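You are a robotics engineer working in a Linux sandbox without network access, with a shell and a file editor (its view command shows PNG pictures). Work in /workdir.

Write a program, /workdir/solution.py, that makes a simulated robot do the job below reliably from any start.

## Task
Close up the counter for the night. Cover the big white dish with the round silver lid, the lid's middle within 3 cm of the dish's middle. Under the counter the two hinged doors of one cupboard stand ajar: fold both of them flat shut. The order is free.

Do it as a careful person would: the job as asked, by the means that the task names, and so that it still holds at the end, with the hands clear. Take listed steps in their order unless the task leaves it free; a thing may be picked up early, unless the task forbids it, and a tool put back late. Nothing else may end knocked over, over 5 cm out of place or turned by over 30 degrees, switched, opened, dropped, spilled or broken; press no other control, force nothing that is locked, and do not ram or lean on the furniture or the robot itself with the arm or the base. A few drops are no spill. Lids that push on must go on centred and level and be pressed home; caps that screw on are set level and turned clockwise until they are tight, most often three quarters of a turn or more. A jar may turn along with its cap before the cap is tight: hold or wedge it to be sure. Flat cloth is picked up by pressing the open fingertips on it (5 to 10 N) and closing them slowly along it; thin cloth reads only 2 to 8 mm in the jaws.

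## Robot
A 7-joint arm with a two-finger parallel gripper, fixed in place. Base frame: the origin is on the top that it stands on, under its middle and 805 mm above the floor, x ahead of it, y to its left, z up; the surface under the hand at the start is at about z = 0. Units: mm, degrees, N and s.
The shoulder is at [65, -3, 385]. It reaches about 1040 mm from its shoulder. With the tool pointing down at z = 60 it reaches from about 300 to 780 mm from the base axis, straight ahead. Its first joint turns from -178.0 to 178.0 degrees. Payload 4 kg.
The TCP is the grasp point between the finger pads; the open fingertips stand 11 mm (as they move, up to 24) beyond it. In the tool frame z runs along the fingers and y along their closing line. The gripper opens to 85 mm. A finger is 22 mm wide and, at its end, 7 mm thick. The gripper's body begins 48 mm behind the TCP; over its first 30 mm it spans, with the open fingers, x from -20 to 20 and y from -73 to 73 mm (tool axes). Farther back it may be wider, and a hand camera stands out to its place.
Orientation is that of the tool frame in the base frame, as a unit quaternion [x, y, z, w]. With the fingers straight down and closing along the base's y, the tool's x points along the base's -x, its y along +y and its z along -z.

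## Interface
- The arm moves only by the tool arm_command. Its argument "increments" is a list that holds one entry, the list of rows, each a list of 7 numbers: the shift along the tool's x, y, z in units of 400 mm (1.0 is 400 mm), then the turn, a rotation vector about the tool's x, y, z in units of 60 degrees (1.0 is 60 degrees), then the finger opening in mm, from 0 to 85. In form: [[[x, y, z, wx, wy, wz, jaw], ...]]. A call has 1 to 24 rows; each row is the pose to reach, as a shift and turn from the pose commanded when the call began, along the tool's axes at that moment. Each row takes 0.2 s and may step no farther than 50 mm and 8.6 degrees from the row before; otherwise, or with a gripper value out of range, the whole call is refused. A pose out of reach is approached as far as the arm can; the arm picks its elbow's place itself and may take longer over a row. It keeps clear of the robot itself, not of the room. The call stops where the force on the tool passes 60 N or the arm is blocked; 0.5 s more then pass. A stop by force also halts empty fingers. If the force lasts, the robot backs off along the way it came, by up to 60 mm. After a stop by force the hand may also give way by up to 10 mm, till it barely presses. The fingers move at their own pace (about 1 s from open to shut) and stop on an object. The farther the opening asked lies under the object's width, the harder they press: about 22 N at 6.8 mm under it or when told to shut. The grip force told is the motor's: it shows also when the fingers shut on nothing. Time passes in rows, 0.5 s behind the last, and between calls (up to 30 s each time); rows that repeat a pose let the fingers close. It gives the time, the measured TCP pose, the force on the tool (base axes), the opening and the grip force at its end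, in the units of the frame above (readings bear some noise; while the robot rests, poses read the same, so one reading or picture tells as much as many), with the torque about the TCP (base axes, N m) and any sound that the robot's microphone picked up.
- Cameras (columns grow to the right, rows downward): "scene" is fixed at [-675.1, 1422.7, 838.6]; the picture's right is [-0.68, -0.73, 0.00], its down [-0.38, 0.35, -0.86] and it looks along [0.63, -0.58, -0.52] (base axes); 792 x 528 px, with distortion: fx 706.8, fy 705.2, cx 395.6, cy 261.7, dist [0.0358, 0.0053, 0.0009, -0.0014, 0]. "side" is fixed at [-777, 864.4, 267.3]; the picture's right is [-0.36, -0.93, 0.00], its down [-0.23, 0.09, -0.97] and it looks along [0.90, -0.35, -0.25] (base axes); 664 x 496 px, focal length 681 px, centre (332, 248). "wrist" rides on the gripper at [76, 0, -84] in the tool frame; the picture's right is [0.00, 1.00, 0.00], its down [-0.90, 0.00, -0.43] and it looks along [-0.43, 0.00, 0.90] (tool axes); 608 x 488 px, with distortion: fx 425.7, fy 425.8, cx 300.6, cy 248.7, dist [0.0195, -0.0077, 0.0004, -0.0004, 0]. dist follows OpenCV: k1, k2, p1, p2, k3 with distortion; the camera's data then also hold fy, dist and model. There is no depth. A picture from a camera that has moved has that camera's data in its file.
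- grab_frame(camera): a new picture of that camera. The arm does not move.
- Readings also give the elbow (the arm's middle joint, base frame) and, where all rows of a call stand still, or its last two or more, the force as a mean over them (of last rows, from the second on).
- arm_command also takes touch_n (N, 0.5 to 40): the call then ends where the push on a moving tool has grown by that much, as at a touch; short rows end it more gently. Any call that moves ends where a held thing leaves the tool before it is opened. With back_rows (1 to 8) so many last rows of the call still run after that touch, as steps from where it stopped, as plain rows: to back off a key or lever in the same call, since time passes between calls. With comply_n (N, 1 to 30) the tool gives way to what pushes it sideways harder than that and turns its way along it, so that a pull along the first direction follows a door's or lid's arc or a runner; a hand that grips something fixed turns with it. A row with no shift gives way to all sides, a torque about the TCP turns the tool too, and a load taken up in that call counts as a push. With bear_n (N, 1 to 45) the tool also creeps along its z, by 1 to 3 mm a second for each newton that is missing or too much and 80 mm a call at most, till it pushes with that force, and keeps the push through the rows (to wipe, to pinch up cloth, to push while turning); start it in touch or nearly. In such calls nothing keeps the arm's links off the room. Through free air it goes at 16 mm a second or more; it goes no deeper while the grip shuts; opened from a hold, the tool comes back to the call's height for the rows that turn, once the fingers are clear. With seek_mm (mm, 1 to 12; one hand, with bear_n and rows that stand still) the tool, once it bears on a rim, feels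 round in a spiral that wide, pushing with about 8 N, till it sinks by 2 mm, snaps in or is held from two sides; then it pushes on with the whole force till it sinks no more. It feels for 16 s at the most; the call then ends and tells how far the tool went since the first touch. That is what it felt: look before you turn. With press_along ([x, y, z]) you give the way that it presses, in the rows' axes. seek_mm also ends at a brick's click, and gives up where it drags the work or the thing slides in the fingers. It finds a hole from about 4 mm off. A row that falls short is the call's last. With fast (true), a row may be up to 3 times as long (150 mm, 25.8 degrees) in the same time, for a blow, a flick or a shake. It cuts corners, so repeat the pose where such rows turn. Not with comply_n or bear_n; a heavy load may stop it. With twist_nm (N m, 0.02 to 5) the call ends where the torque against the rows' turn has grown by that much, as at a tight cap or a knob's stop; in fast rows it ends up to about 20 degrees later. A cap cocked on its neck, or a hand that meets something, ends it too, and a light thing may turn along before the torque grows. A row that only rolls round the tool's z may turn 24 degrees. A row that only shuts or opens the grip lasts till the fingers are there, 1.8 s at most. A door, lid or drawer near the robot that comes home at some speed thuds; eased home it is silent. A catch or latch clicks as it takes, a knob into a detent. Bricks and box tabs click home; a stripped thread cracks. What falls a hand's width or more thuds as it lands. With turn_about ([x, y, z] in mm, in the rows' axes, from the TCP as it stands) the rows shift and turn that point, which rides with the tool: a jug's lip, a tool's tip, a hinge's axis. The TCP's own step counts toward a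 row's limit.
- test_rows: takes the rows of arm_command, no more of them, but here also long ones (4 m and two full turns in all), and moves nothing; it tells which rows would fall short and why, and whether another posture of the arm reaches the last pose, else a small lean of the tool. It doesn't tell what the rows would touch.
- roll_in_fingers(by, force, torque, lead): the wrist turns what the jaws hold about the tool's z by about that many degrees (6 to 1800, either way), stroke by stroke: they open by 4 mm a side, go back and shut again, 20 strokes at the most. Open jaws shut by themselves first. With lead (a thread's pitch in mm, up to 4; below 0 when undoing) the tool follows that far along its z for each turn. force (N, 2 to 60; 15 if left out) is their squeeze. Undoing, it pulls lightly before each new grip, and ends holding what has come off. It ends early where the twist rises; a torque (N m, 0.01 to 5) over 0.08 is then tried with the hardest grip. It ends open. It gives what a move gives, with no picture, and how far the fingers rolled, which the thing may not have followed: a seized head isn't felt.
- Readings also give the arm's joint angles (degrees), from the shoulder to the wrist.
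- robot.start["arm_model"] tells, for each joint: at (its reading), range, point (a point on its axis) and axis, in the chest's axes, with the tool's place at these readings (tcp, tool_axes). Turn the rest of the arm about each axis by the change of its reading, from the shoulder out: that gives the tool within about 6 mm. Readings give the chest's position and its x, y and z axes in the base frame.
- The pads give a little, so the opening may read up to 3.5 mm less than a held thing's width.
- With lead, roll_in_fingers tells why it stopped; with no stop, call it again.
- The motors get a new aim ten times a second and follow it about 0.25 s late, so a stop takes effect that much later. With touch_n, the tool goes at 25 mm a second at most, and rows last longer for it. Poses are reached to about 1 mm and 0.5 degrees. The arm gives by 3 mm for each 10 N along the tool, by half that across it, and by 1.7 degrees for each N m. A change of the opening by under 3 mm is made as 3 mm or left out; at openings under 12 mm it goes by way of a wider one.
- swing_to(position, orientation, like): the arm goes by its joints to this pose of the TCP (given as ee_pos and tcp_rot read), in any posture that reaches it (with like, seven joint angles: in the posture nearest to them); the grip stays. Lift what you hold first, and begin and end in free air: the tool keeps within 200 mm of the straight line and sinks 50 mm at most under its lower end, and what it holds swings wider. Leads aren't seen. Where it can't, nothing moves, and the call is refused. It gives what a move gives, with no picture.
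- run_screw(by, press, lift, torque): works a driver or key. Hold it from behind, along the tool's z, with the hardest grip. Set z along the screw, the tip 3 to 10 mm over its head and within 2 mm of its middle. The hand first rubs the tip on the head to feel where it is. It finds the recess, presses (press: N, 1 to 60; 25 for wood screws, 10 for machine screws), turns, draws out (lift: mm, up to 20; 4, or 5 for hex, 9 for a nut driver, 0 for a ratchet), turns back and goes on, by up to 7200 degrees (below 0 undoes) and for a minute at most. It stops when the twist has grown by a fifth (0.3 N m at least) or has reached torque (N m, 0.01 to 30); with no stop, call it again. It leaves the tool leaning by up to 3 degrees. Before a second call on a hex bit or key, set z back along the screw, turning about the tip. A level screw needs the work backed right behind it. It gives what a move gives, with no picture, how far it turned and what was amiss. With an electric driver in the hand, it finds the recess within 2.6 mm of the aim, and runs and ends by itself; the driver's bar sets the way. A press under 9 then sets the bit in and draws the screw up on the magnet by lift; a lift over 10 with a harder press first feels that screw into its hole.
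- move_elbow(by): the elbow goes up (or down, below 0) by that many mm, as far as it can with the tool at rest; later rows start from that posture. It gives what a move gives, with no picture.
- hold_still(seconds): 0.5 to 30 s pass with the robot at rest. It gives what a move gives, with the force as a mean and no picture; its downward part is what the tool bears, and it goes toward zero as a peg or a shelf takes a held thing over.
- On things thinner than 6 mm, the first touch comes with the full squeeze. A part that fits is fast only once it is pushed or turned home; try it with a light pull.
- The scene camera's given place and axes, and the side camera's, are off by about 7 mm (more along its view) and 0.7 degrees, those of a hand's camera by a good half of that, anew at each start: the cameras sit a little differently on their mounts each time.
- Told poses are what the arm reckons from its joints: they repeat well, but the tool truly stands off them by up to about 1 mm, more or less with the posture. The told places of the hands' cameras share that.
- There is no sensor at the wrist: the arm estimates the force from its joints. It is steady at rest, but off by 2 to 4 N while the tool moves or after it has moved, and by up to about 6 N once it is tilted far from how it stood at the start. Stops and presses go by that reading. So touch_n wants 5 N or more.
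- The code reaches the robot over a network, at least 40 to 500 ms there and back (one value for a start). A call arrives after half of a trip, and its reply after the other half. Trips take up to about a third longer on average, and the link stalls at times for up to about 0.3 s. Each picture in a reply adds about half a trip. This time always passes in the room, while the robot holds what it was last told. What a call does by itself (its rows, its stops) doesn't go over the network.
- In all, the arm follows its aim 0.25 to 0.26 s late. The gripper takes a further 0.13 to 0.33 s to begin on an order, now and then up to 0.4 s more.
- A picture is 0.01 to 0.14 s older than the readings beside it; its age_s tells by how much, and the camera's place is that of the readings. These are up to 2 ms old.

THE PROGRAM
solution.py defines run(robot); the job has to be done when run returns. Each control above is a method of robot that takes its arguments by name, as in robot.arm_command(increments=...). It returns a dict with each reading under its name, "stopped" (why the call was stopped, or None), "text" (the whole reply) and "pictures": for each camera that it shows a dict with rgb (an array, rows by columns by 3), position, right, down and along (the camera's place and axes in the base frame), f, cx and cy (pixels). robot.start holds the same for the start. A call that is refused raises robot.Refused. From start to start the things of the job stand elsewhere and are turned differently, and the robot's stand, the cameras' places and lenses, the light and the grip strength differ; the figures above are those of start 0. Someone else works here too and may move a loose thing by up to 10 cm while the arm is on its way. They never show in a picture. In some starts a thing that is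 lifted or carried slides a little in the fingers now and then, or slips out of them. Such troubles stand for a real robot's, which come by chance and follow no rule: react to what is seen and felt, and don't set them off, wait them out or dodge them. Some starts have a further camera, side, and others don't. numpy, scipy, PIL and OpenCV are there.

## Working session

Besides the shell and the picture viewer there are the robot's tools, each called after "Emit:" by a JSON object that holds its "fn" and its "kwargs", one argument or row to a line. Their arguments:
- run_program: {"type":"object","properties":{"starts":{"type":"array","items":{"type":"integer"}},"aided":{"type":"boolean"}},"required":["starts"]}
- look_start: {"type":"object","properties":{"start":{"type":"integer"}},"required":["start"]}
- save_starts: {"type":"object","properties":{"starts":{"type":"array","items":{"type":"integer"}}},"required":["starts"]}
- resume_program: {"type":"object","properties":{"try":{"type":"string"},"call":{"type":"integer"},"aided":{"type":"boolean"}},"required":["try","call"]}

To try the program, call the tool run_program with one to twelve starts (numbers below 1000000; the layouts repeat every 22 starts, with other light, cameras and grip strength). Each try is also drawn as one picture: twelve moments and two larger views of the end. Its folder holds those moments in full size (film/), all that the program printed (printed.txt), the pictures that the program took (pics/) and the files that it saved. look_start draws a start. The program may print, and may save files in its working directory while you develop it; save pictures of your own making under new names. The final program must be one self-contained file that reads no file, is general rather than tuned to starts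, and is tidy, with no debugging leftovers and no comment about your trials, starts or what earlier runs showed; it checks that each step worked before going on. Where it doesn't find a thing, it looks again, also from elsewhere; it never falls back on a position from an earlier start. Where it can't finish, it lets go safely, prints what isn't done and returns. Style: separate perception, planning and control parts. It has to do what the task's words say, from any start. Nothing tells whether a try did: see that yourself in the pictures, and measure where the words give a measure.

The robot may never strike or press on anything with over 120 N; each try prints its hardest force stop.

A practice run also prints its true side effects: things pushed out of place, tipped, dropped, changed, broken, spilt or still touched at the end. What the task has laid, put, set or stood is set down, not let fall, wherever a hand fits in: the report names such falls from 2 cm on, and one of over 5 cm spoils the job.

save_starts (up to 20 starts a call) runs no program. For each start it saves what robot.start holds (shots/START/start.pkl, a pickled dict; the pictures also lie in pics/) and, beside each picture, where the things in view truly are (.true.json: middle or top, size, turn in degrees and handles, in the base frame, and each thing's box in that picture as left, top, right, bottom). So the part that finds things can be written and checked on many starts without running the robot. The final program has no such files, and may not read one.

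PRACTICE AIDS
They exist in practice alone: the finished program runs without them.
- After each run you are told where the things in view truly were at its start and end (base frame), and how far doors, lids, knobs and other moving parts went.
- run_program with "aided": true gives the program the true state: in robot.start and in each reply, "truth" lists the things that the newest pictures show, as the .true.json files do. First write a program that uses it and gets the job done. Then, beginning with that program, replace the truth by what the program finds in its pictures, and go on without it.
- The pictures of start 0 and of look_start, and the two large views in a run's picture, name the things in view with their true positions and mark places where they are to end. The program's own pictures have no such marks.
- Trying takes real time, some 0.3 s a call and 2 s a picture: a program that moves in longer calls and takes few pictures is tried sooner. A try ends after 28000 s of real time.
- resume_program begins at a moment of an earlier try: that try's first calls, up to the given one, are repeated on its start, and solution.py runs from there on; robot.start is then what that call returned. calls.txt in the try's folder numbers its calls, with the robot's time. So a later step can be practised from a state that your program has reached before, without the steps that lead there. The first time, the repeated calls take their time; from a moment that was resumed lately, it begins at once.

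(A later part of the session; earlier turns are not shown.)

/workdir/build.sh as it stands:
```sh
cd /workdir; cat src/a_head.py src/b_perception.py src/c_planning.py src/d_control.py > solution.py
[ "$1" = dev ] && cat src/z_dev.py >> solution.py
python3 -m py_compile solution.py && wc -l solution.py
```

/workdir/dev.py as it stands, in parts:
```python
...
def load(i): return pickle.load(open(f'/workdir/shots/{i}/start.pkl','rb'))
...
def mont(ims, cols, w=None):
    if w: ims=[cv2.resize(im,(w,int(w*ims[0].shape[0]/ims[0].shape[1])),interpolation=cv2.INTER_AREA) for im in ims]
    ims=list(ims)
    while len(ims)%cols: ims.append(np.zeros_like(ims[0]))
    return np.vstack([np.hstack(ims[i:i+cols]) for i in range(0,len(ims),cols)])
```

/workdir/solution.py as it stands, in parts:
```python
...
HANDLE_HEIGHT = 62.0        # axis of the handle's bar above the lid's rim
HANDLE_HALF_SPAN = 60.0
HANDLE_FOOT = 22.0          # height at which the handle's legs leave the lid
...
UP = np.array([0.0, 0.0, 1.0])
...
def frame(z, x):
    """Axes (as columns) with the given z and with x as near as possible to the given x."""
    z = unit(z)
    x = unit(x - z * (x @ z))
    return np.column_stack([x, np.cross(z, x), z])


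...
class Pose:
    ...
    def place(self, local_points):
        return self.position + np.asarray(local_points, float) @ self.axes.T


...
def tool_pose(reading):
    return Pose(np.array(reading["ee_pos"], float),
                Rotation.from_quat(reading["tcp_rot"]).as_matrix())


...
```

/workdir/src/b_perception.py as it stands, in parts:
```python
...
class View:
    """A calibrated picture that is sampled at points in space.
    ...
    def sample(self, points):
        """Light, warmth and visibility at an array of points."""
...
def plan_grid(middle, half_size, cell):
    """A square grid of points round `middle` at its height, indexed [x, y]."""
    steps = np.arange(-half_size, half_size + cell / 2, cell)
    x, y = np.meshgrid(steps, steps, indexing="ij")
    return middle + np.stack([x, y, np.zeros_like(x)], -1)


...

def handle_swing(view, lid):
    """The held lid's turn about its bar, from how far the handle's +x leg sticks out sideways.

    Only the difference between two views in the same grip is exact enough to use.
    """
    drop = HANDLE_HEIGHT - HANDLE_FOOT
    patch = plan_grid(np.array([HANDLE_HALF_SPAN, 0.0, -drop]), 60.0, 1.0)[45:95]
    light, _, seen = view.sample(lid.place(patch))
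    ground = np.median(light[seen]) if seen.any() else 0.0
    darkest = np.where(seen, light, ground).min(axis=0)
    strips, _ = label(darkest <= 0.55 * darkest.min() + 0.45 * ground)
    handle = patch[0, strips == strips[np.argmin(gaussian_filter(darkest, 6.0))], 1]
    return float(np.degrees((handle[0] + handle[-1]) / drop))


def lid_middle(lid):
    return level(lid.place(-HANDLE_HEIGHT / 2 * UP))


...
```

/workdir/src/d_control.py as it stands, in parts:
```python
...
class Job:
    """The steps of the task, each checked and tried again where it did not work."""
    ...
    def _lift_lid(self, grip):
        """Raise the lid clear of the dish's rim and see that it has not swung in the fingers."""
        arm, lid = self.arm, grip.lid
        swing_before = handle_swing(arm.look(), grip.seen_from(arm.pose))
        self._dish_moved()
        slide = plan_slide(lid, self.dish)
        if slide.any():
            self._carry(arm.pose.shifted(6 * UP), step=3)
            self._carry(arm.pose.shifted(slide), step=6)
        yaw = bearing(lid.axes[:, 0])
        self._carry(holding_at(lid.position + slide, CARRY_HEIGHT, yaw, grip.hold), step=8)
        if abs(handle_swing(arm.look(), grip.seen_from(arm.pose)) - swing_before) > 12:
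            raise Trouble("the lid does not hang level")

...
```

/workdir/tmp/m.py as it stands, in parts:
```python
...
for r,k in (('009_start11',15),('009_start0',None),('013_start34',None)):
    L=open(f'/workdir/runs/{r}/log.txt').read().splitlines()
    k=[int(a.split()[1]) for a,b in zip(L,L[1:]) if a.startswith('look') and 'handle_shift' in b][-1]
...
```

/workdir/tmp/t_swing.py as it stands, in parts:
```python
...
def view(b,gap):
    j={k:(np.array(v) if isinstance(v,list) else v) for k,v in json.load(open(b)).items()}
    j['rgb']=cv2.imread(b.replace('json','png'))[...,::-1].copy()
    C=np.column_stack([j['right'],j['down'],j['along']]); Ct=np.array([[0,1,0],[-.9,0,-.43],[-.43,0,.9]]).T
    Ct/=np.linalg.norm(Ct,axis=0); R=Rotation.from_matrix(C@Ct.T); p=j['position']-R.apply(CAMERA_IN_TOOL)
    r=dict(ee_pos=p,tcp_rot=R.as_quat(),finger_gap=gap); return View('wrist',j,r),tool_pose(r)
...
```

View /workdir/tmp/sw.png

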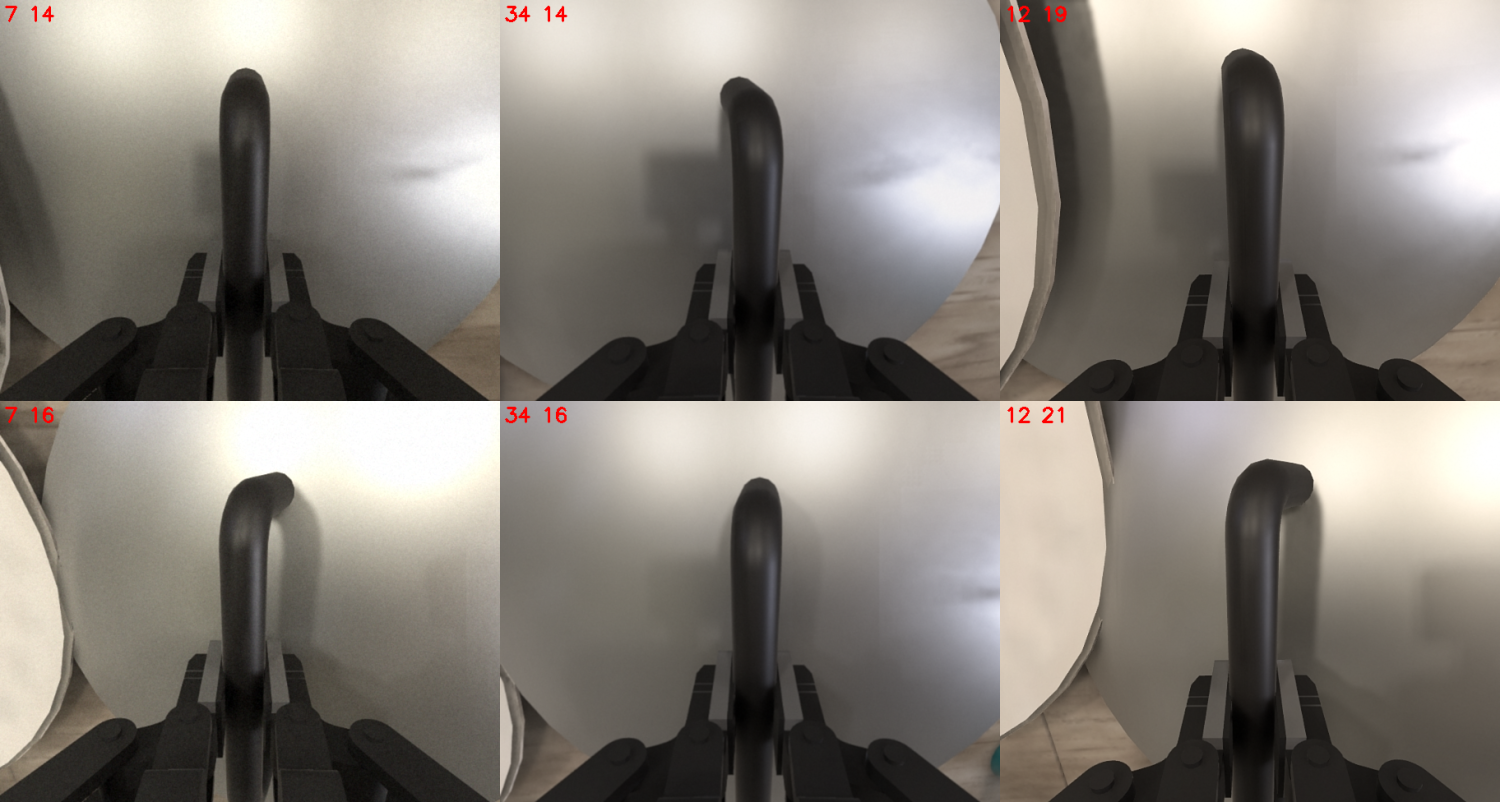

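```bash
cd /workdir; python3 - <<'E'
s=open('src/b_perception.py').read()
a=s.index('def handle_swing'); b=s.index('def lid_middle')
s=s[:a]+'''def handle_swing(view, lid):
    """The held lid's turn about its bar, from where the foot of the handle's +x leg shows.

    Only the difference between two views in the same grip is exact enough to use.
    """
    drop = HANDLE_HEIGHT - HANDLE_FOOT
    patch = plan_grid(np.array([HANDLE_HALF_SPAN, 0.0, -drop]), 40.0, 0.5)
    light, _, seen = view.sample(lid.place(patch))
    if not seen.any():
        return 0.0
    darkest, ground = np.percentile(light[seen], (2, 60))
    blobs, _ = label(seen & (light <= 0.5 * (darkest + ground)))
    handle = patch[blobs == 1 + np.argmax(np.bincount(blobs.ravel())[1:])]
    foot = handle[handle[:, 0] > handle[:, 0].max() - 5]
    return float(np.degrees(foot[:, 1].mean() / drop))


'''+s[b:]
open('src/b_perception.py','w').write(s)
E
bash build.sh
cat > tmp/t_swing2.py <<'E'
import glob,pickle,cv2,numpy as np,sys
sys.path.insert(0,'/workdir')
from solution import *
from dev import mont
ims=[]
for d in sorted(sum([glob.glob(f'runs/{r}_*') for r in sys.argv[1:]],[])):
    L=open(d+'/log.txt').read().splitlines(); ns=[int(L[i-1].split()[1]) for i,l in enumerate(L) if 'handle_swing' in l]
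    out=[]
    for n in ns:
        P=pickle.load(open(f'{d}/v_{n:02d}_wrist.pkl','rb')); v=View('wrist',P['pic'],P['last']); t=tool_pose(P['last'])
        lid=Pose(t.position,frame(UP,t.axes[:,0])); out.append((n,round(handle_swing(v,lid),1)))
        patch = plan_grid(np.array([HANDLE_HALF_SPAN, 0.0, -40]), 40.0, .5)
        light,_,seen=v.sample(lid.place(patch)); im=cv2.cvtColor(np.uint8(np.clip((light-2.8)*90,0,255)*seen),cv2.COLOR_GRAY2BGR)
        dk,g=np.percentile(light[seen],(2,60)); im[seen&(light<=.5*(dk+g)),2]=160; im=im[::-1].copy()
        cv2.putText(im,f'{d[7]}/{d[14:]} {n} {out[-1][1]}',(2,14),0,.45,(255,0,0)); ims.append(im)
    print(d,out)
cv2.imwrite('tmp/sw.png',mont(ims,9))
E
python3 tmp/t_swing2.py 019 020
```

```text
1145 solution.py
runs/019_start0 [(19, -0.1), (21, 0.1)]
runs/019_start10 [(18, -6.0), (20, -5.8)]
runs/019_start12 [(14, -4.9), (16, -4.2)]
runs/019_start2 [(19, -6.7), (26, -5.8), (28, -5.1)]
runs/019_start3 [(15, -2.8), (17, -2.6)]
runs/019_start6 [(14, -1.6), (21, -1.6), (23, -2.0)]
runs/020_start1 [(8, 4.9), (10, 4.6)]
runs/020_start12 [(19, -3.2), (21, -17.3), (27, -4.6), (29, -4.3)]
runs/020_start13 [(13, -4.2), (15, -4.0)]
runs/020_start14 [(15, 14.1), (17, 3.9)]
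runs/020_start15 [(8, -2.3), (10, -1.8), (17, -9.7), (19, -1.8)]
runs/020_start34 [(14, -4.6), (16, -14.0), (26, -3.4), (28, -5.2)]
runs/020_start5 [(14, 2.9), (16, -1.1)]
runs/020_start7 [(14, 0.4), (16, -9.8), (23, 0.7)]
```

View /workdir/tmp/sw.png

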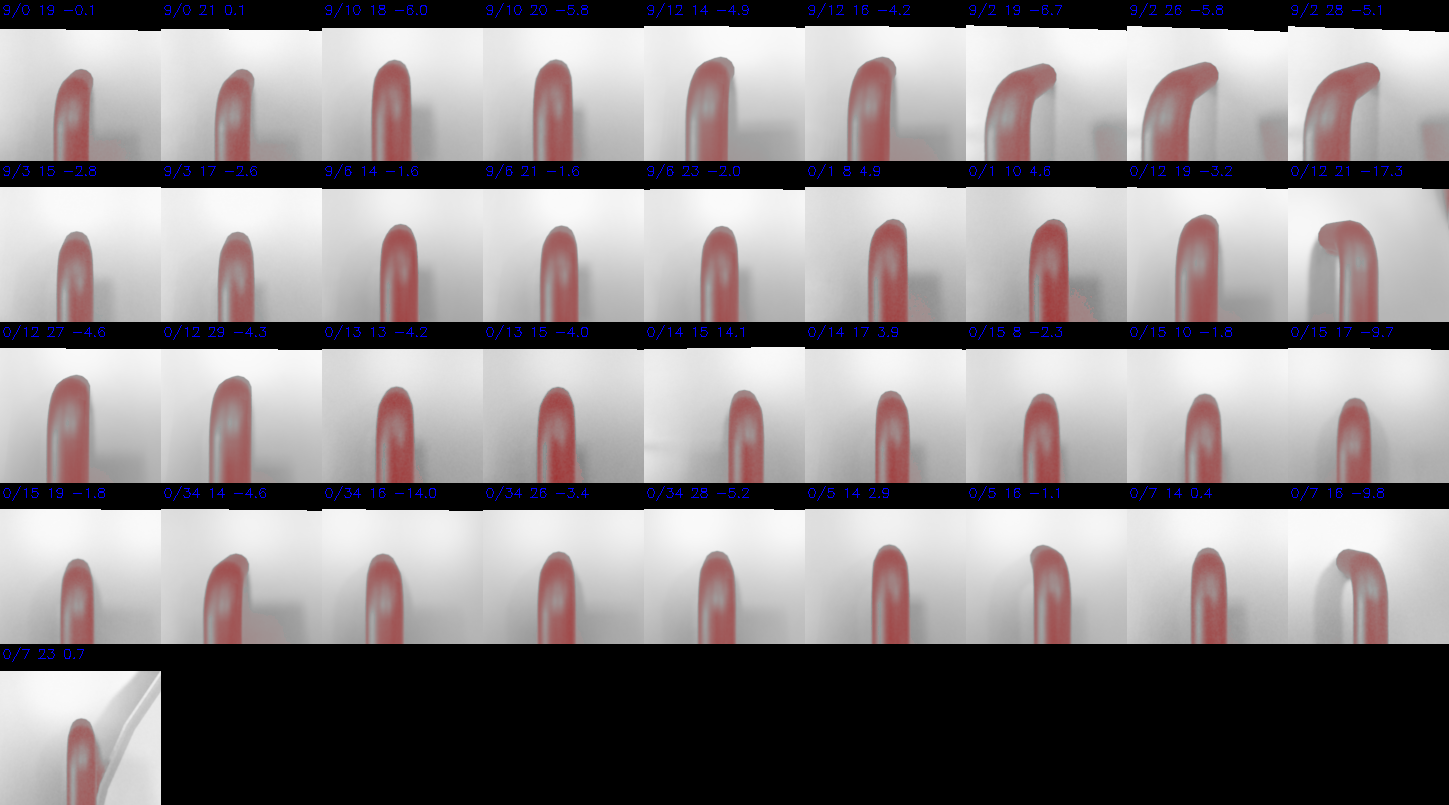

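```bash
cd /workdir; sed -i 's/(light <= 0.5 \* (darkest + ground)))/(light <= 0.42 * darkest + 0.58 * ground))/' src/b_perception.py; sed -i 's/- swing_before) > 12:/- swing_before) > 6:/' src/d_control.py; bash build.sh; python3 tmp/t_swing2.py 019 020
cat > src/z_noslide.py <<'E'
_ps=plan_slide; _lift=Job._lift_lid; _first=[True]
def _lift2(self,grip):
    global plan_slide
    if _first[0] and _ps(grip.lid,self.dish).any():
        print('slide off', np.round(_ps(grip.lid,self.dish))); _first[0]=False; plan_slide=lambda *a:np.zeros(3)
    try: _lift(self,grip)
    finally: plan_slide=_ps
Job._lift_lid=_lift2
E
bash build.sh dev; cat src/z_fault.py src/z_noslide.py >> solution.py
```

```text
1145 solution.py
runs/019_start0 [(19, 0.1), (21, 0.2)]
runs/019_start10 [(18, -6.1), (20, -5.7)]
runs/019_start12 [(14, -4.8), (16, -4.3)]
runs/019_start2 [(19, -6.7), (26, -5.7), (28, -5.1)]
runs/019_start3 [(15, -2.7), (17, -2.6)]
runs/019_start6 [(14, -1.5), (21, -1.5), (23, -1.9)]
runs/020_start1 [(8, 5.1), (10, 4.8)]
runs/020_start12 [(19, -3.2), (21, -17.4), (27, -4.4), (29, -4.2)]
runs/020_start13 [(13, -4.3), (15, -4.0)]
runs/020_start14 [(15, 14.2), (17, 3.9)]
runs/020_start15 [(8, -2.3), (10, -1.8), (17, -9.7), (19, -1.8)]
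runs/020_start34 [(14, -4.6), (16, -14.0), (26, -3.4), (28, -5.2)]
runs/020_start5 [(14, 2.9), (16, -1.3)]
runs/020_start7 [(14, 0.6), (16, -10.0), (23, 0.7)]
1170 solution.py
```

Emit:
{"fn": "run_program", "kwargs": {
  "starts": [7,34,8,9,14,15],
  "aided": true
}}

```text
start 7: the program ran to its end; ended at 125 s after 73 calls; force stops 0; side effects: none; picture: runs/021_start7/film.png
truly, at the start (base frame, mm): soup pot lid middle [750.0, -30.0, 34.0], turned 90.0 degrees; serving dish middle [380.0, -25.0, 20.0], turned 79.0 degrees; dish cupboard right door middle [426.0, 186.0, -367.0], turned to 15.0 degrees (shut 0.0, open 100.0); dish cupboard left door middle [834.0, 187.0, -367.0], turned to 15.0 degrees (shut 0.0, open 100.0)
truly, at the end (base frame, mm): soup pot lid middle [380.0, -25.0, 61.0], turned 90.0 degrees; serving dish middle [380.0, -25.0, 20.0], turned 79.0 degrees; dish cupboard right door middle [426.0, 186.0, -367.0], turned to 15.0 degrees (shut 0.0, open 100.0); dish cupboard left door middle [834.0, 187.0, -367.0], turned to 15.0 degrees (shut 0.0, open 100.0)
truly, parts that move: dish cupboard right door turns from 0 (shut) to 100 (open) degrees: 15 at the start, 15 to 15 on the way, 15 at the end; dish cupboard left door turns from 0 (shut) to 100 (open) degrees: 15 at the start, 15 to 15 on the way, 15 at the end; order bell knob slides from 0 (shut) to 6 (open) mm: -0 at the start, -0 to -0 on the way, -0 at the end
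scenario 7 lid -100 0
moved share 1.0
[('soup pot', [651.0, -30.0, 34.0]), ('serving ', [380.0, -25.0, 20.0])]
slide off [49. -1.  0.]
cover_dish: the lid does not hang level
The lid lies 2 mm from the dish's middle, tilted by 0 degrees.
covered True

start 34: the program ran to its end; ended at 145 s after 73 calls; force stops 0; side effects: none; picture: runs/021_start34/film.png
truly, at the start (base frame, mm): soup pot lid middle [850.0, -30.0, 34.0], turned 90.0 degrees; serving dish middle [480.0, -25.0, 20.0], turned 79.0 degrees; dish cupboard right door middle [526.0, 186.0, -367.0], turned to 15.0 degrees (shut 0.0, open 100.0); dish cupboard left door middle [934.0, 186.0, -367.0], turned to 15.0 degrees (shut 0.0, open 100.0)
truly, at the end (base frame, mm): soup pot lid middle [484.0, -23.0, 61.0], turned 90.0 degrees; serving dish middle [480.0, -25.0, 20.0], turned 79.0 degrees; dish cupboard right door middle [526.0, 186.0, -367.0], turned to 15.0 degrees (shut 0.0, open 100.0); dish cupboard left door middle [934.0, 186.0, -367.0], turned to 15.0 degrees (shut 0.0, open 100.0)
truly, parts that move: dish cupboard right door turns from 0 (shut) to 100 (open) degrees: 15 at the start, 15 to 15 on the way, 15 at the end; dish cupboard left door turns from 0 (shut) to 100 (open) degrees: 15 at the start, 15 to 15 on the way, 15 at the end; order bell knob slides from 0 (shut) to 6 (open) mm: -0 at the start, -0 to -0 on the way, -0 at the end
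scenario 34 lid -85 45
moved share 1.0
[('soup pot', [771.0, 15.0, 34.0]), ('serving ', [480.0, -25.0, 20.0])]
slide off [27.  3.  0.]
cover_dish: the lid does not hang level
The lid lies 4 mm from the dish's middle, tilted by 1 degrees.
covered True

start 8: the program ran to its end; ended at 88 s after 51 calls; force stops 0; side effects: none; picture: runs/021_start8/film.png
truly, at the start (base frame, mm): soup pot lid middle [800.0, -30.0, 34.0], turned 90.0 degrees; serving dish middle [430.0, -25.0, 20.0], turned 79.0 degrees; dish cupboard right door middle [476.0, 186.0, -367.0], turned to 15.0 degrees (shut 0.0, open 100.0); dish cupboard left door middle [884.0, 187.0, -367.0], turned to 15.0 degrees (shut 0.0, open 100.0)
truly, at the end (base frame, mm): soup pot lid middle [430.0, -24.0, 61.0], turned 90.0 degrees; serving dish middle [430.0, -25.0, 20.0], turned 79.0 degrees; dish cupboard right door middle [476.0, 186.0, -367.0], turned to 15.0 degrees (shut 0.0, open 100.0); dish cupboard left door middle [884.0, 187.0, -367.0], turned to 15.0 degrees (shut 0.0, open 100.0)
truly, parts that move: dish cupboard right door turns from 0 (shut) to 100 (open) degrees: 15 at the start, 15 to 15 on the way, 15 at the end; dish cupboard left door turns from 0 (shut) to 100 (open) degrees: 15 at the start, 15 to 15 on the way, 15 at the end; order bell knob slides from 0 (shut) to 6 (open) mm: -0 at the start, -0 to -0 on the way, -0 at the end
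scenario 8 lid -80 -30
moved share 1.0
[('soup pot', [723.0, -60.0, 34.0]), ('serving ', [430.0, -25.0, 20.0])]
slide off [25. -3.  0.]
The lid lies 3 mm from the dish's middle, tilted by 1 degrees.
covered True

start 9: the program ran to its end; ended at 125 s after 72 calls; force stops 0; side effects: none; picture: runs/021_start9/film.png
truly, at the start (base frame, mm): soup pot lid middle [750.0, -30.0, 34.0], turned 90.0 degrees; serving dish middle [380.0, -25.0, 20.0], turned 79.0 degrees; dish cupboard right door middle [426.0, 186.0, -367.0], turned to 15.0 degrees (shut 0.0, open 100.0); dish cupboard left door middle [834.0, 187.0, -367.0], turned to 15.0 degrees (shut 0.0, open 100.0)
truly, at the end (base frame, mm): soup pot lid middle [379.0, -23.0, 61.0], turned 91.0 degrees; serving dish middle [380.0, -25.0, 20.0], turned 79.0 degrees; dish cupboard right door middle [426.0, 186.0, -367.0], turned to 15.0 degrees (shut 0.0, open 100.0); dish cupboard left door middle [834.0, 187.0, -367.0], turned to 15.0 degrees (shut 0.0, open 100.0)
truly, parts that move: dish cupboard right door turns from 0 (shut) to 100 (open) degrees: 15 at the start, 15 to 15 on the way, 15 at the end; dish cupboard left door turns from 0 (shut) to 100 (open) degrees: 15 at the start, 15 to 15 on the way, 15 at the end; order bell knob slides from 0 (shut) to 6 (open) mm: -0 at the start, -0 to -0 on the way, -0 at the end
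scenario 9 drop 0.35 0
setup: a move was stopped (stopped in row 1: the held thing left the tool; the commanded pose is now the measured one)
setup: the handle is no longer where it was seen
[('soup pot', [659.0, -50.0, 56.0]), ('serving ', [380.0, -25.0, 20.0])]
The lid lies 1 mm from the dish's middle, tilted by 1 degrees.
covered True

start 14: the program ran to its end; ended at 104 s after 51 calls; force stops 0; side effects: none; picture: runs/021_start14/film.png
truly, at the start (base frame, mm): soup pot lid middle [509.0, -552.0, 34.0], turned 45.0 degrees; serving dish middle [251.0, -286.0, 20.0], turned 34.0 degrees; dish cupboard right door middle [433.0, -170.0, -367.0], turned to 15.0 degrees (shut 0.0, open 100.0); dish cupboard left door middle [721.0, -458.0, -367.0], turned to 15.0 degrees (shut 0.0, open 100.0)
truly, at the end (base frame, mm): soup pot lid middle [250.0, -285.0, 61.0], turned 45.0 degrees; serving dish middle [251.0, -286.0, 20.0], turned 34.0 degrees; dish cupboard right door middle [433.0, -170.0, -367.0], turned to 15.0 degrees (shut 0.0, open 100.0); dish cupboard left door middle [721.0, -458.0, -367.0], turned to 15.0 degrees (shut 0.0, open 100.0)
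truly, parts that move: dish cupboard right door turns from 0 (shut) to 100 (open) degrees: 15 at the start, 15 to 15 on the way, 15 at the end; dish cupboard left door turns from 0 (shut) to 100 (open) degrees: 15 at the start, 15 to 15 on the way, 15 at the end
scenario 14 drop 0.28 0
[('soup pot', [440.0, -482.0, 57.0]), ('serving ', [251.0, -286.0, 20.0])]
The lid lies 4 mm from the dish's middle, tilted by 1 degrees.
covered True

start 15: the program ran to its end; ended at 121 s after 73 calls; force stops 0; side effects: none; picture: runs/021_start15/film.png
truly, at the start (base frame, mm): soup pot lid middle [750.0, -30.0, 34.0], turned 90.0 degrees; serving dish middle [380.0, -25.0, 20.0], turned 79.0 degrees; dish cupboard right door middle [426.0, 186.0, -367.0], turned to 15.0 degrees (shut 0.0, open 100.0); dish cupboard left door middle [834.0, 187.0, -367.0], turned to 15.0 degrees (shut 0.0, open 100.0)
truly, at the end (base frame, mm): soup pot lid middle [383.0, -28.0, 61.0], turned 91.0 degrees; serving dish middle [380.0, -25.0, 20.0], turned 79.0 degrees; dish cupboard right door middle [426.0, 186.0, -367.0], turned to 15.0 degrees (shut 0.0, open 100.0); dish cupboard left door middle [834.0, 187.0, -367.0], turned to 15.0 degrees (shut 0.0, open 100.0)
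truly, parts that move: dish cupboard right door turns from 0 (shut) to 100 (open) degrees: 15 at the start, 15 to 15 on the way, 15 at the end; dish cupboard left door turns from 0 (shut) to 100 (open) degrees: 15 at the start, 15 to 15 on the way, 15 at the end; order bell knob slides from 0 (shut) to 6 (open) mm: -0 at the start, -0 to -0 on the way, -0 at the end
scenario 15 miss 40 0
setup: a move was stopped (stopped in row 6: the held thing left the tool; the commanded pose is now the measured one)
[('soup pot', [423.0, -24.0, 65.0]), ('serving ', [380.0, -25.0, 20.0])]
The lid lies 7 mm from the dish's middle, tilted by 0 degrees.
covered True
```

```bash
cd /workdir; for d in runs/021_*; do echo $d $(grep -E 'handle_swing|SETUP' $d/log.txt | sed 's/.*handle_swing//'); done; bash build.sh; awk 'length>104{print FILENAME": "FNR": "length}' solution.py; python3 -m pyflakes solution.py 2>&1 | head; grep -nE "truth|open\(|pickle|_LOG" solution.py; cp solution.py solution_clean_022.py; md5sum solution.py; python3 -c "
print([(s,s%22) for s in (13212,14302,15424,16514,17603,18711,19812,20906,22007,23119,24210,25321)])"
```

```text
runs/021_start14 SETUP DONE 6.5 6.7
runs/021_start15 -2.0 -1.6 -1.4 SETUP DONE -5.8 -6.4
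runs/021_start34 SETUP DONE -4.5 -11.7 -4.2 -4.2
runs/021_start7 SETUP DONE 1.0 -10.1 0.5 2.3
runs/021_start8 SETUP DONE 0.9 -2.1
runs/021_start9 SETUP DONE -2.6 -2.3
1145 solution.py
solution.py: 645: 105
python3.13: No module named pyflakes
98836781f913e39e90bc8113518abc3d  solution.py
[(13212, 12), (14302, 2), (15424, 2), (16514, 14), (17603, 3), (18711, 11), (19812, 12), (20906, 6), (22007, 7), (23119, 19), (24210, 10), (25321, 21)]
```

Emit:
{"fn": "run_program", "kwargs": {
  "starts": [13212,14302,15424,16514,17603,18711,19812,20906,22007,23119,24210,25321]
}}

```text
start 13212: the program ran to its end; ended at 97 s after 43 calls; force stops 0; side effects: none; picture: runs/022_start13212/film.png
truly, at the start (base frame, mm): soup pot lid middle [850.0, -30.0, 34.0], turned 90.0 degrees; serving dish middle [480.0, -25.0, 20.0], turned 79.0 degrees; dish cupboard right door middle [526.0, 186.0, -367.0], turned to 15.0 degrees (shut 0.0, open 100.0); dish cupboard left door middle [934.0, 187.0, -367.0], turned to 15.0 degrees (shut 0.0, open 100.0)
truly, at the end (base frame, mm): soup pot lid middle [482.0, -23.0, 61.0], turned 90.0 degrees; serving dish middle [480.0, -25.0, 20.0], turned 79.0 degrees; dish cupboard right door middle [531.0, 135.0, -367.0], turned to -0.0 degrees (shut 0.0, open 100.0); dish cupboard left door middle [929.0, 135.0, -367.0], turned to -0.0 degrees (shut 0.0, open 100.0)
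truly, parts that move: dish cupboard right door turns from 0 (shut) to 100 (open) degrees: 15 at the start, -0 to 15 on the way, -0 at the end; dish cupboard left door turns from 0 (shut) to 100 (open) degrees: 15 at the start, -0 to 15 on the way, -0 at the end; order bell knob slides from 0 (shut) to 6 (open) mm: -0 at the start, -0 to -0 on the way, -0 at the end
The lid lies 2 mm from the dish's middle, tilted by 1 degrees.
The doors are shut.
The dish is covered.

start 14302: the program ran to its end; ended at 103 s after 45 calls; force stops 0; side effects: none; picture: runs/022_start14302/film.png
truly, at the start (base frame, mm): soup pot lid middle [622.0, 580.0, 34.0], turned 135.0 degrees; serving dish middle [357.0, 322.0, 20.0], turned 124.0 degrees; dish cupboard right door middle [240.0, 504.0, -367.0], turned to 15.0 degrees (shut 0.0, open 100.0); dish cupboard left door middle [529.0, 792.0, -367.0], turned to 15.0 degrees (shut 0.0, open 100.0)
truly, at the end (base frame, mm): soup pot lid middle [354.0, 319.0, 61.0], turned 135.0 degrees; serving dish middle [357.0, 322.0, 20.0], turned 124.0 degrees; dish cupboard right door middle [280.0, 471.0, -367.0], turned to -0.0 degrees (shut 0.0, open 100.0); dish cupboard left door middle [562.0, 753.0, -367.0], turned to -0.0 degrees (shut 0.0, open 100.0)
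truly, parts that move: dish cupboard right door turns from 0 (shut) to 100 (open) degrees: 15 at the start, 0 to 15 on the way, -0 at the end; dish cupboard left door turns from 0 (shut) to 100 (open) degrees: 15 at the start, -0 to 15 on the way, -0 at the end; order bell knob slides from 0 (shut) to 6 (open) mm: -0 at the start, -0 to -0 on the way, -0 at the end
The lid lies 5 mm from the dish's middle, tilted by 2 degrees.
The doors are shut.
The dish is covered.

start 15424: the program ran to its end; ended at 110 s after 46 calls; force stops 0; side effects: none; picture: runs/022_start15424/film.png
truly, at the start (base frame, mm): soup pot lid middle [622.0, 580.0, 34.0], turned 135.0 degrees; serving dish middle [357.0, 322.0, 20.0], turned 124.0 degrees; dish cupboard right door middle [240.0, 504.0, -367.0], turned to 15.0 degrees (shut 0.0, open 100.0); dish cupboard left door middle [529.0, 792.0, -367.0], turned to 15.0 degrees (shut 0.0, open 100.0)
truly, at the end (base frame, mm): soup pot lid middle [362.0, 330.0, 62.0], turned 136.0 degrees; serving dish middle [357.0, 322.0, 20.0], turned 124.0 degrees; dish cupboard right door middle [280.0, 471.0, -367.0], turned to -0.0 degrees (shut 0.0, open 100.0); dish cupboard left door middle [562.0, 753.0, -367.0], turned to -0.0 degrees (shut 0.0, open 100.0)
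truly, parts that move: dish cupboard right door turns from 0 (shut) to 100 (open) degrees: 15 at the start, 0 to 15 on the way, -0 at the end; dish cupboard left door turns from 0 (shut) to 100 (open) degrees: 15 at the start, -0 to 15 on the way, -0 at the end; order bell knob slides from 0 (shut) to 6 (open) mm: -0 at the start, -0 to -0 on the way, -0 at the end
The lid lies 11 mm from the dish's middle, tilted by 1 degrees.
The doors are shut.
The dish is covered.

start 16514: the program ran to its end; ended at 151 s after 61 calls; force stops 0; side effects: none; picture: runs/022_start16514/film.png
truly, at the start (base frame, mm): soup pot lid middle [509.0, -552.0, 34.0], turned 45.0 degrees; serving dish middle [251.0, -286.0, 20.0], turned 34.0 degrees; dish cupboard right door middle [433.0, -170.0, -367.0], turned to 15.0 degrees (shut 0.0, open 100.0); dish cupboard left door middle [721.0, -458.0, -367.0], turned to 15.0 degrees (shut 0.0, open 100.0)
truly, at the end (base frame, mm): soup pot lid middle [249.0, -282.0, 61.0], turned 44.0 degrees; serving dish middle [251.0, -286.0, 20.0], turned 34.0 degrees; dish cupboard right door middle [400.0, -209.0, -367.0], turned to -0.0 degrees (shut 0.0, open 100.0); dish cupboard left door middle [682.0, -491.0, -367.0], turned to -0.0 degrees (shut 0.0, open 100.0)
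truly, parts that move: dish cupboard right door turns from 0 (shut) to 100 (open) degrees: 15 at the start, -0 to 15 on the way, -0 at the end; dish cupboard left door turns from 0 (shut) to 100 (open) degrees: 15 at the start, -0 to 15 on the way, -0 at the end; order bell knob slides from 0 (shut) to 6 (open) mm: -0 at the start, -0 to -0 on the way, -0 at the end
cover_dish: a move was stopped (stopped in row 16: the held thing left the tool; the commanded pose is now the measured one)
The lid lies 4 mm from the dish's middle, tilted by 2 degrees.
The doors are shut.
The dish is covered.

start 17603: the program ran to its end; ended at 134 s after 58 calls; force stops 0; side effects: none; picture: runs/022_start17603/film.png
truly, at the start (base frame, mm): soup pot lid middle [800.0, 20.0, 34.0], turned 90.0 degrees; serving dish middle [430.0, 25.0, 20.0], turned 79.0 degrees; dish cupboard right door middle [476.0, 236.0, -367.0], turned to 15.0 degrees (shut 0.0, open 100.0); dish cupboard left door middle [884.0, 237.0, -367.0], turned to 15.0 degrees (shut 0.0, open 100.0); steel scourer middle [191.0, -190.0, 7.0], turned 91.0 degrees
truly, at the end (base frame, mm): soup pot lid middle [434.0, 28.0, 61.0], turned 90.0 degrees; serving dish middle [430.0, 25.0, 20.0], turned 79.0 degrees; dish cupboard right door middle [481.0, 185.0, -367.0], turned to -0.0 degrees (shut 0.0, open 100.0); dish cupboard left door middle [879.0, 185.0, -367.0], turned to -0.0 degrees (shut 0.0, open 100.0)
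truly, parts that move: dish cupboard right door turns from 0 (shut) to 100 (open) degrees: 15 at the start, -0 to 15 on the way, -0 at the end; dish cupboard left door turns from 0 (shut) to 100 (open) degrees: 15 at the start, -0 to 15 on the way, -0 at the end; order bell knob slides from 0 (shut) to 6 (open) mm: -0 at the start, -0 to -0 on the way, -0 at the end
cover_dish: the handle is no longer where it was seen
The lid lies 6 mm from the dish's middle, tilted by 2 degrees.
The doors are shut.
The dish is covered.

start 18711: the program ran to its end; ended at 139 s after 57 calls; force stops 0; side effects: none; picture: runs/022_start18711/film.png
truly, at the start (base frame, mm): soup pot lid middle [750.0, -30.0, 34.0], turned 90.0 degrees; serving dish middle [380.0, -25.0, 20.0], turned 79.0 degrees; dish cupboard right door middle [426.0, 186.0, -367.0], turned to 15.0 degrees (shut 0.0, open 100.0); dish cupboard left door middle [834.0, 187.0, -367.0], turned to 15.0 degrees (shut 0.0, open 100.0)
truly, at the end (base frame, mm): soup pot lid middle [385.0, -27.0, 62.0], turned 21.0 degrees; serving dish middle [380.0, -25.0, 20.0], turned 79.0 degrees; dish cupboard right door middle [431.0, 135.0, -367.0], turned to -0.0 degrees (shut 0.0, open 100.0); dish cupboard left door middle [829.0, 135.0, -367.0], turned to -0.0 degrees (shut 0.0, open 100.0)
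truly, parts that move: dish cupboard right door turns from 0 (shut) to 100 (open) degrees: 15 at the start, -0 to 15 on the way, -0 at the end; dish cupboard left door turns from 0 (shut) to 100 (open) degrees: 15 at the start, -0 to 15 on the way, -0 at the end; order bell knob slides from 0 (shut) to 6 (open) mm: -0 at the start, -0 to -0 on the way, -0 at the end
cover_dish: the handle is no longer where it was seen
The lid lies 4 mm from the dish's middle, tilted by 2 degrees.
The doors are shut.
The dish is covered.

start 19812: the program ran to its end; ended at 135 s after 60 calls; force stops 0; side effects: none; picture: runs/022_start19812/film.png
truly, at the start (base frame, mm): soup pot lid middle [850.0, -30.0, 34.0], turned 90.0 degrees; serving dish middle [480.0, -25.0, 20.0], turned 79.0 degrees; dish cupboard right door middle [526.0, 186.0, -367.0], turned to 15.0 degrees (shut 0.0, open 100.0); dish cupboard left door middle [934.0, 187.0, -367.0], turned to 15.0 degrees (shut 0.0, open 100.0)
truly, at the end (base frame, mm): soup pot lid middle [490.0, -28.0, 62.0], turned 52.0 degrees; serving dish middle [480.0, -25.0, 20.0], turned 79.0 degrees; dish cupboard right door middle [531.0, 135.0, -367.0], turned to -0.0 degrees (shut 0.0, open 100.0); dish cupboard left door middle [929.0, 135.0, -367.0], turned to -0.0 degrees (shut 0.0, open 100.0)
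truly, parts that move: dish cupboard right door turns from 0 (shut) to 100 (open) degrees: 15 at the start, -0 to 15 on the way, -0 at the end; dish cupboard left door turns from 0 (shut) to 100 (open) degrees: 15 at the start, -0 to 15 on the way, -0 at the end; order bell knob slides from 0 (shut) to 6 (open) mm: -0 at the start, -0 to -0 on the way, -0 at the end
cover_dish: the handle is no longer where it was seen
The lid lies 8 mm from the dish's middle, tilted by 3 degrees.
The doors are shut.
The dish is covered.

start 20906: the program ran to its end; ended at 106 s after 43 calls; force stops 0; side effects: none; picture: runs/022_start20906/film.png
truly, at the start (base frame, mm): soup pot lid middle [800.0, -30.0, 34.0], turned 90.0 degrees; serving dish middle [430.0, -25.0, 20.0], turned 79.0 degrees; dish cupboard right door middle [476.0, 186.0, -367.0], turned to 15.0 degrees (shut 0.0, open 100.0); dish cupboard left door middle [884.0, 186.0, -367.0], turned to 15.0 degrees (shut 0.0, open 100.0)
truly, at the end (base frame, mm): soup pot lid middle [433.0, -25.0, 61.0], turned 90.0 degrees; serving dish middle [430.0, -25.0, 20.0], turned 79.0 degrees; dish cupboard right door middle [481.0, 135.0, -367.0], turned to -0.0 degrees (shut 0.0, open 100.0); dish cupboard left door middle [879.0, 135.0, -367.0], turned to -0.0 degrees (shut 0.0, open 100.0)
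truly, parts that move: dish cupboard right door turns from 0 (shut) to 100 (open) degrees: 15 at the start, 0 to 15 on the way, -0 at the end; dish cupboard left door turns from 0 (shut) to 100 (open) degrees: 15 at the start, -0 to 15 on the way, -0 at the end; order bell knob slides from 0 (shut) to 6 (open) mm: -0 at the start, -0 to -0 on the way, -0 at the end
The lid lies 3 mm from the dish's middle, tilted by 1 degrees.
The doors are shut.
The dish is covered.

start 22007: the program ran to its end; ended at 119 s after 44 calls; force stops 0; side effects: none; picture: runs/022_start22007/film.png
truly, at the start (base frame, mm): soup pot lid middle [750.0, -30.0, 34.0], turned 90.0 degrees; serving dish middle [380.0, -25.0, 20.0], turned 79.0 degrees; dish cupboard right door middle [426.0, 186.0, -367.0], turned to 15.0 degrees (shut 0.0, open 100.0); dish cupboard left door middle [834.0, 187.0, -367.0], turned to 15.0 degrees (shut 0.0, open 100.0)
truly, at the end (base frame, mm): soup pot lid middle [376.0, -23.0, 61.0], turned 90.0 degrees; serving dish middle [380.0, -25.0, 20.0], turned 79.0 degrees; dish cupboard right door middle [431.0, 135.0, -367.0], turned to -0.0 degrees (shut 0.0, open 100.0); dish cupboard left door middle [829.0, 135.0, -367.0], turned to -0.0 degrees (shut 0.0, open 100.0)
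truly, parts that move: dish cupboard right door turns from 0 (shut) to 100 (open) degrees: 15 at the start, -0 to 15 on the way, -0 at the end; dish cupboard left door turns from 0 (shut) to 100 (open) degrees: 15 at the start, -0 to 15 on the way, -0 at the end; order bell knob slides from 0 (shut) to 6 (open) mm: -0 at the start, -0 to -0 on the way, -0 at the end
The lid lies 3 mm from the dish's middle, tilted by 1 degrees.
The doors are shut.
The dish is covered.

start 23119: the program ran to its end; ended at 125 s after 59 calls; force stops 0; side effects: none; picture: runs/022_start23119/film.png
truly, at the start (base frame, mm): soup pot lid middle [800.0, -30.0, 34.0], turned 90.0 degrees; serving dish middle [430.0, -25.0, 20.0], turned 79.0 degrees; dish cupboard right door middle [476.0, 186.0, -367.0], turned to 15.0 degrees (shut 0.0, open 100.0); dish cupboard left door middle [884.0, 187.0, -367.0], turned to 15.0 degrees (shut 0.0, open 100.0)
truly, at the end (base frame, mm): soup pot lid middle [430.0, -26.0, 61.0], turned 89.0 degrees; serving dish middle [430.0, -25.0, 20.0], turned 79.0 degrees; dish cupboard right door middle [481.0, 135.0, -367.0], turned to -0.0 degrees (shut 0.0, open 100.0); dish cupboard left door middle [879.0, 135.0, -367.0], turned to -0.0 degrees (shut 0.0, open 100.0)
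truly, parts that move: dish cupboard right door turns from 0 (shut) to 100 (open) degrees: 15 at the start, -0 to 15 on the way, -0 at the end; dish cupboard left door turns from 0 (shut) to 100 (open) degrees: 15 at the start, -0 to 15 on the way, -0 at the end; order bell knob slides from 0 (shut) to 6 (open) mm: -0 at the start, -0 to -0 on the way, -0 at the end
cover_dish: a move was stopped (stopped in row 8: the held thing left the tool; the commanded pose is now the measured one)
The lid lies 2 mm from the dish's middle, tilted by 0 degrees.
The doors are shut.
The dish is covered.

start 24210: the program ran to its end; ended at 106 s after 43 calls; force stops 0; side effects: none; picture: runs/022_start24210/film.png
truly, at the start (base frame, mm): soup pot lid middle [474.0, -516.0, 34.0], turned 45.0 degrees; serving dish middle [216.0, -251.0, 20.0], turned 34.0 degrees; dish cupboard right door middle [398.0, -134.0, -367.0], turned to 15.0 degrees (shut 0.0, open 100.0); dish cupboard left door middle [686.0, -423.0, -367.0], turned to 15.0 degrees (shut 0.0, open 100.0); clay oil lamp middle [522.0, -796.0, 63.0], turned 85.0 degrees
truly, at the end (base frame, mm): soup pot lid middle [214.0, -248.0, 61.0], turned 45.0 degrees; serving dish middle [216.0, -251.0, 20.0], turned 34.0 degrees; dish cupboard right door middle [365.0, -174.0, -367.0], turned to -0.0 degrees (shut 0.0, open 100.0); dish cupboard left door middle [647.0, -456.0, -367.0], turned to -0.0 degrees (shut 0.0, open 100.0)
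truly, parts that move: dish cupboard right door turns from 0 (shut) to 100 (open) degrees: 15 at the start, -0 to 15 on the way, -0 at the end; dish cupboard left door turns from 0 (shut) to 100 (open) degrees: 15 at the start, -0 to 15 on the way, -0 at the end; order bell knob slides from 0 (shut) to 6 (open) mm: -0 at the start, -0 to -0 on the way, -0 at the end
The lid lies 4 mm from the dish's middle, tilted by 1 degrees.
The doors are shut.
The dish is covered.

start 25321: the program ran to its end; ended at 147 s after 59 calls; force stops 0; side effects: none; picture: runs/022_start25321/film.png
truly, at the start (base frame, mm): soup pot lid middle [509.0, -552.0, 34.0], turned 45.0 degrees; serving dish middle [251.0, -286.0, 20.0], turned 34.0 degrees; dish cupboard right door middle [433.0, -170.0, -367.0], turned to 15.0 degrees (shut 0.0, open 100.0); dish cupboard left door middle [721.0, -458.0, -367.0], turned to 15.0 degrees (shut 0.0, open 100.0)
truly, at the end (base frame, mm): soup pot lid middle [255.0, -285.0, 61.0], turned 45.0 degrees; serving dish middle [251.0, -286.0, 20.0], turned 34.0 degrees; dish cupboard right door middle [400.0, -209.0, -367.0], turned to -0.0 degrees (shut 0.0, open 100.0); dish cupboard left door middle [682.0, -491.0, -367.0], turned to -0.0 degrees (shut 0.0, open 100.0)
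truly, parts that move: dish cupboard right door turns from 0 (shut) to 100 (open) degrees: 15 at the start, -0 to 15 on the way, -0 at the end; dish cupboard left door turns from 0 (shut) to 100 (open) degrees: 15 at the start, 0 to 15 on the way, -0 at the end; order bell knob slides from 0 (shut) to 6 (open) mm: -0 at the start, -0 to -0 on the way, -0 at the end
cover_dish: the handle is no longer where it was seen
The lid lies 3 mm from the dish's middle, tilted by 1 degrees.
The doors are shut.
The dish is covered.
```

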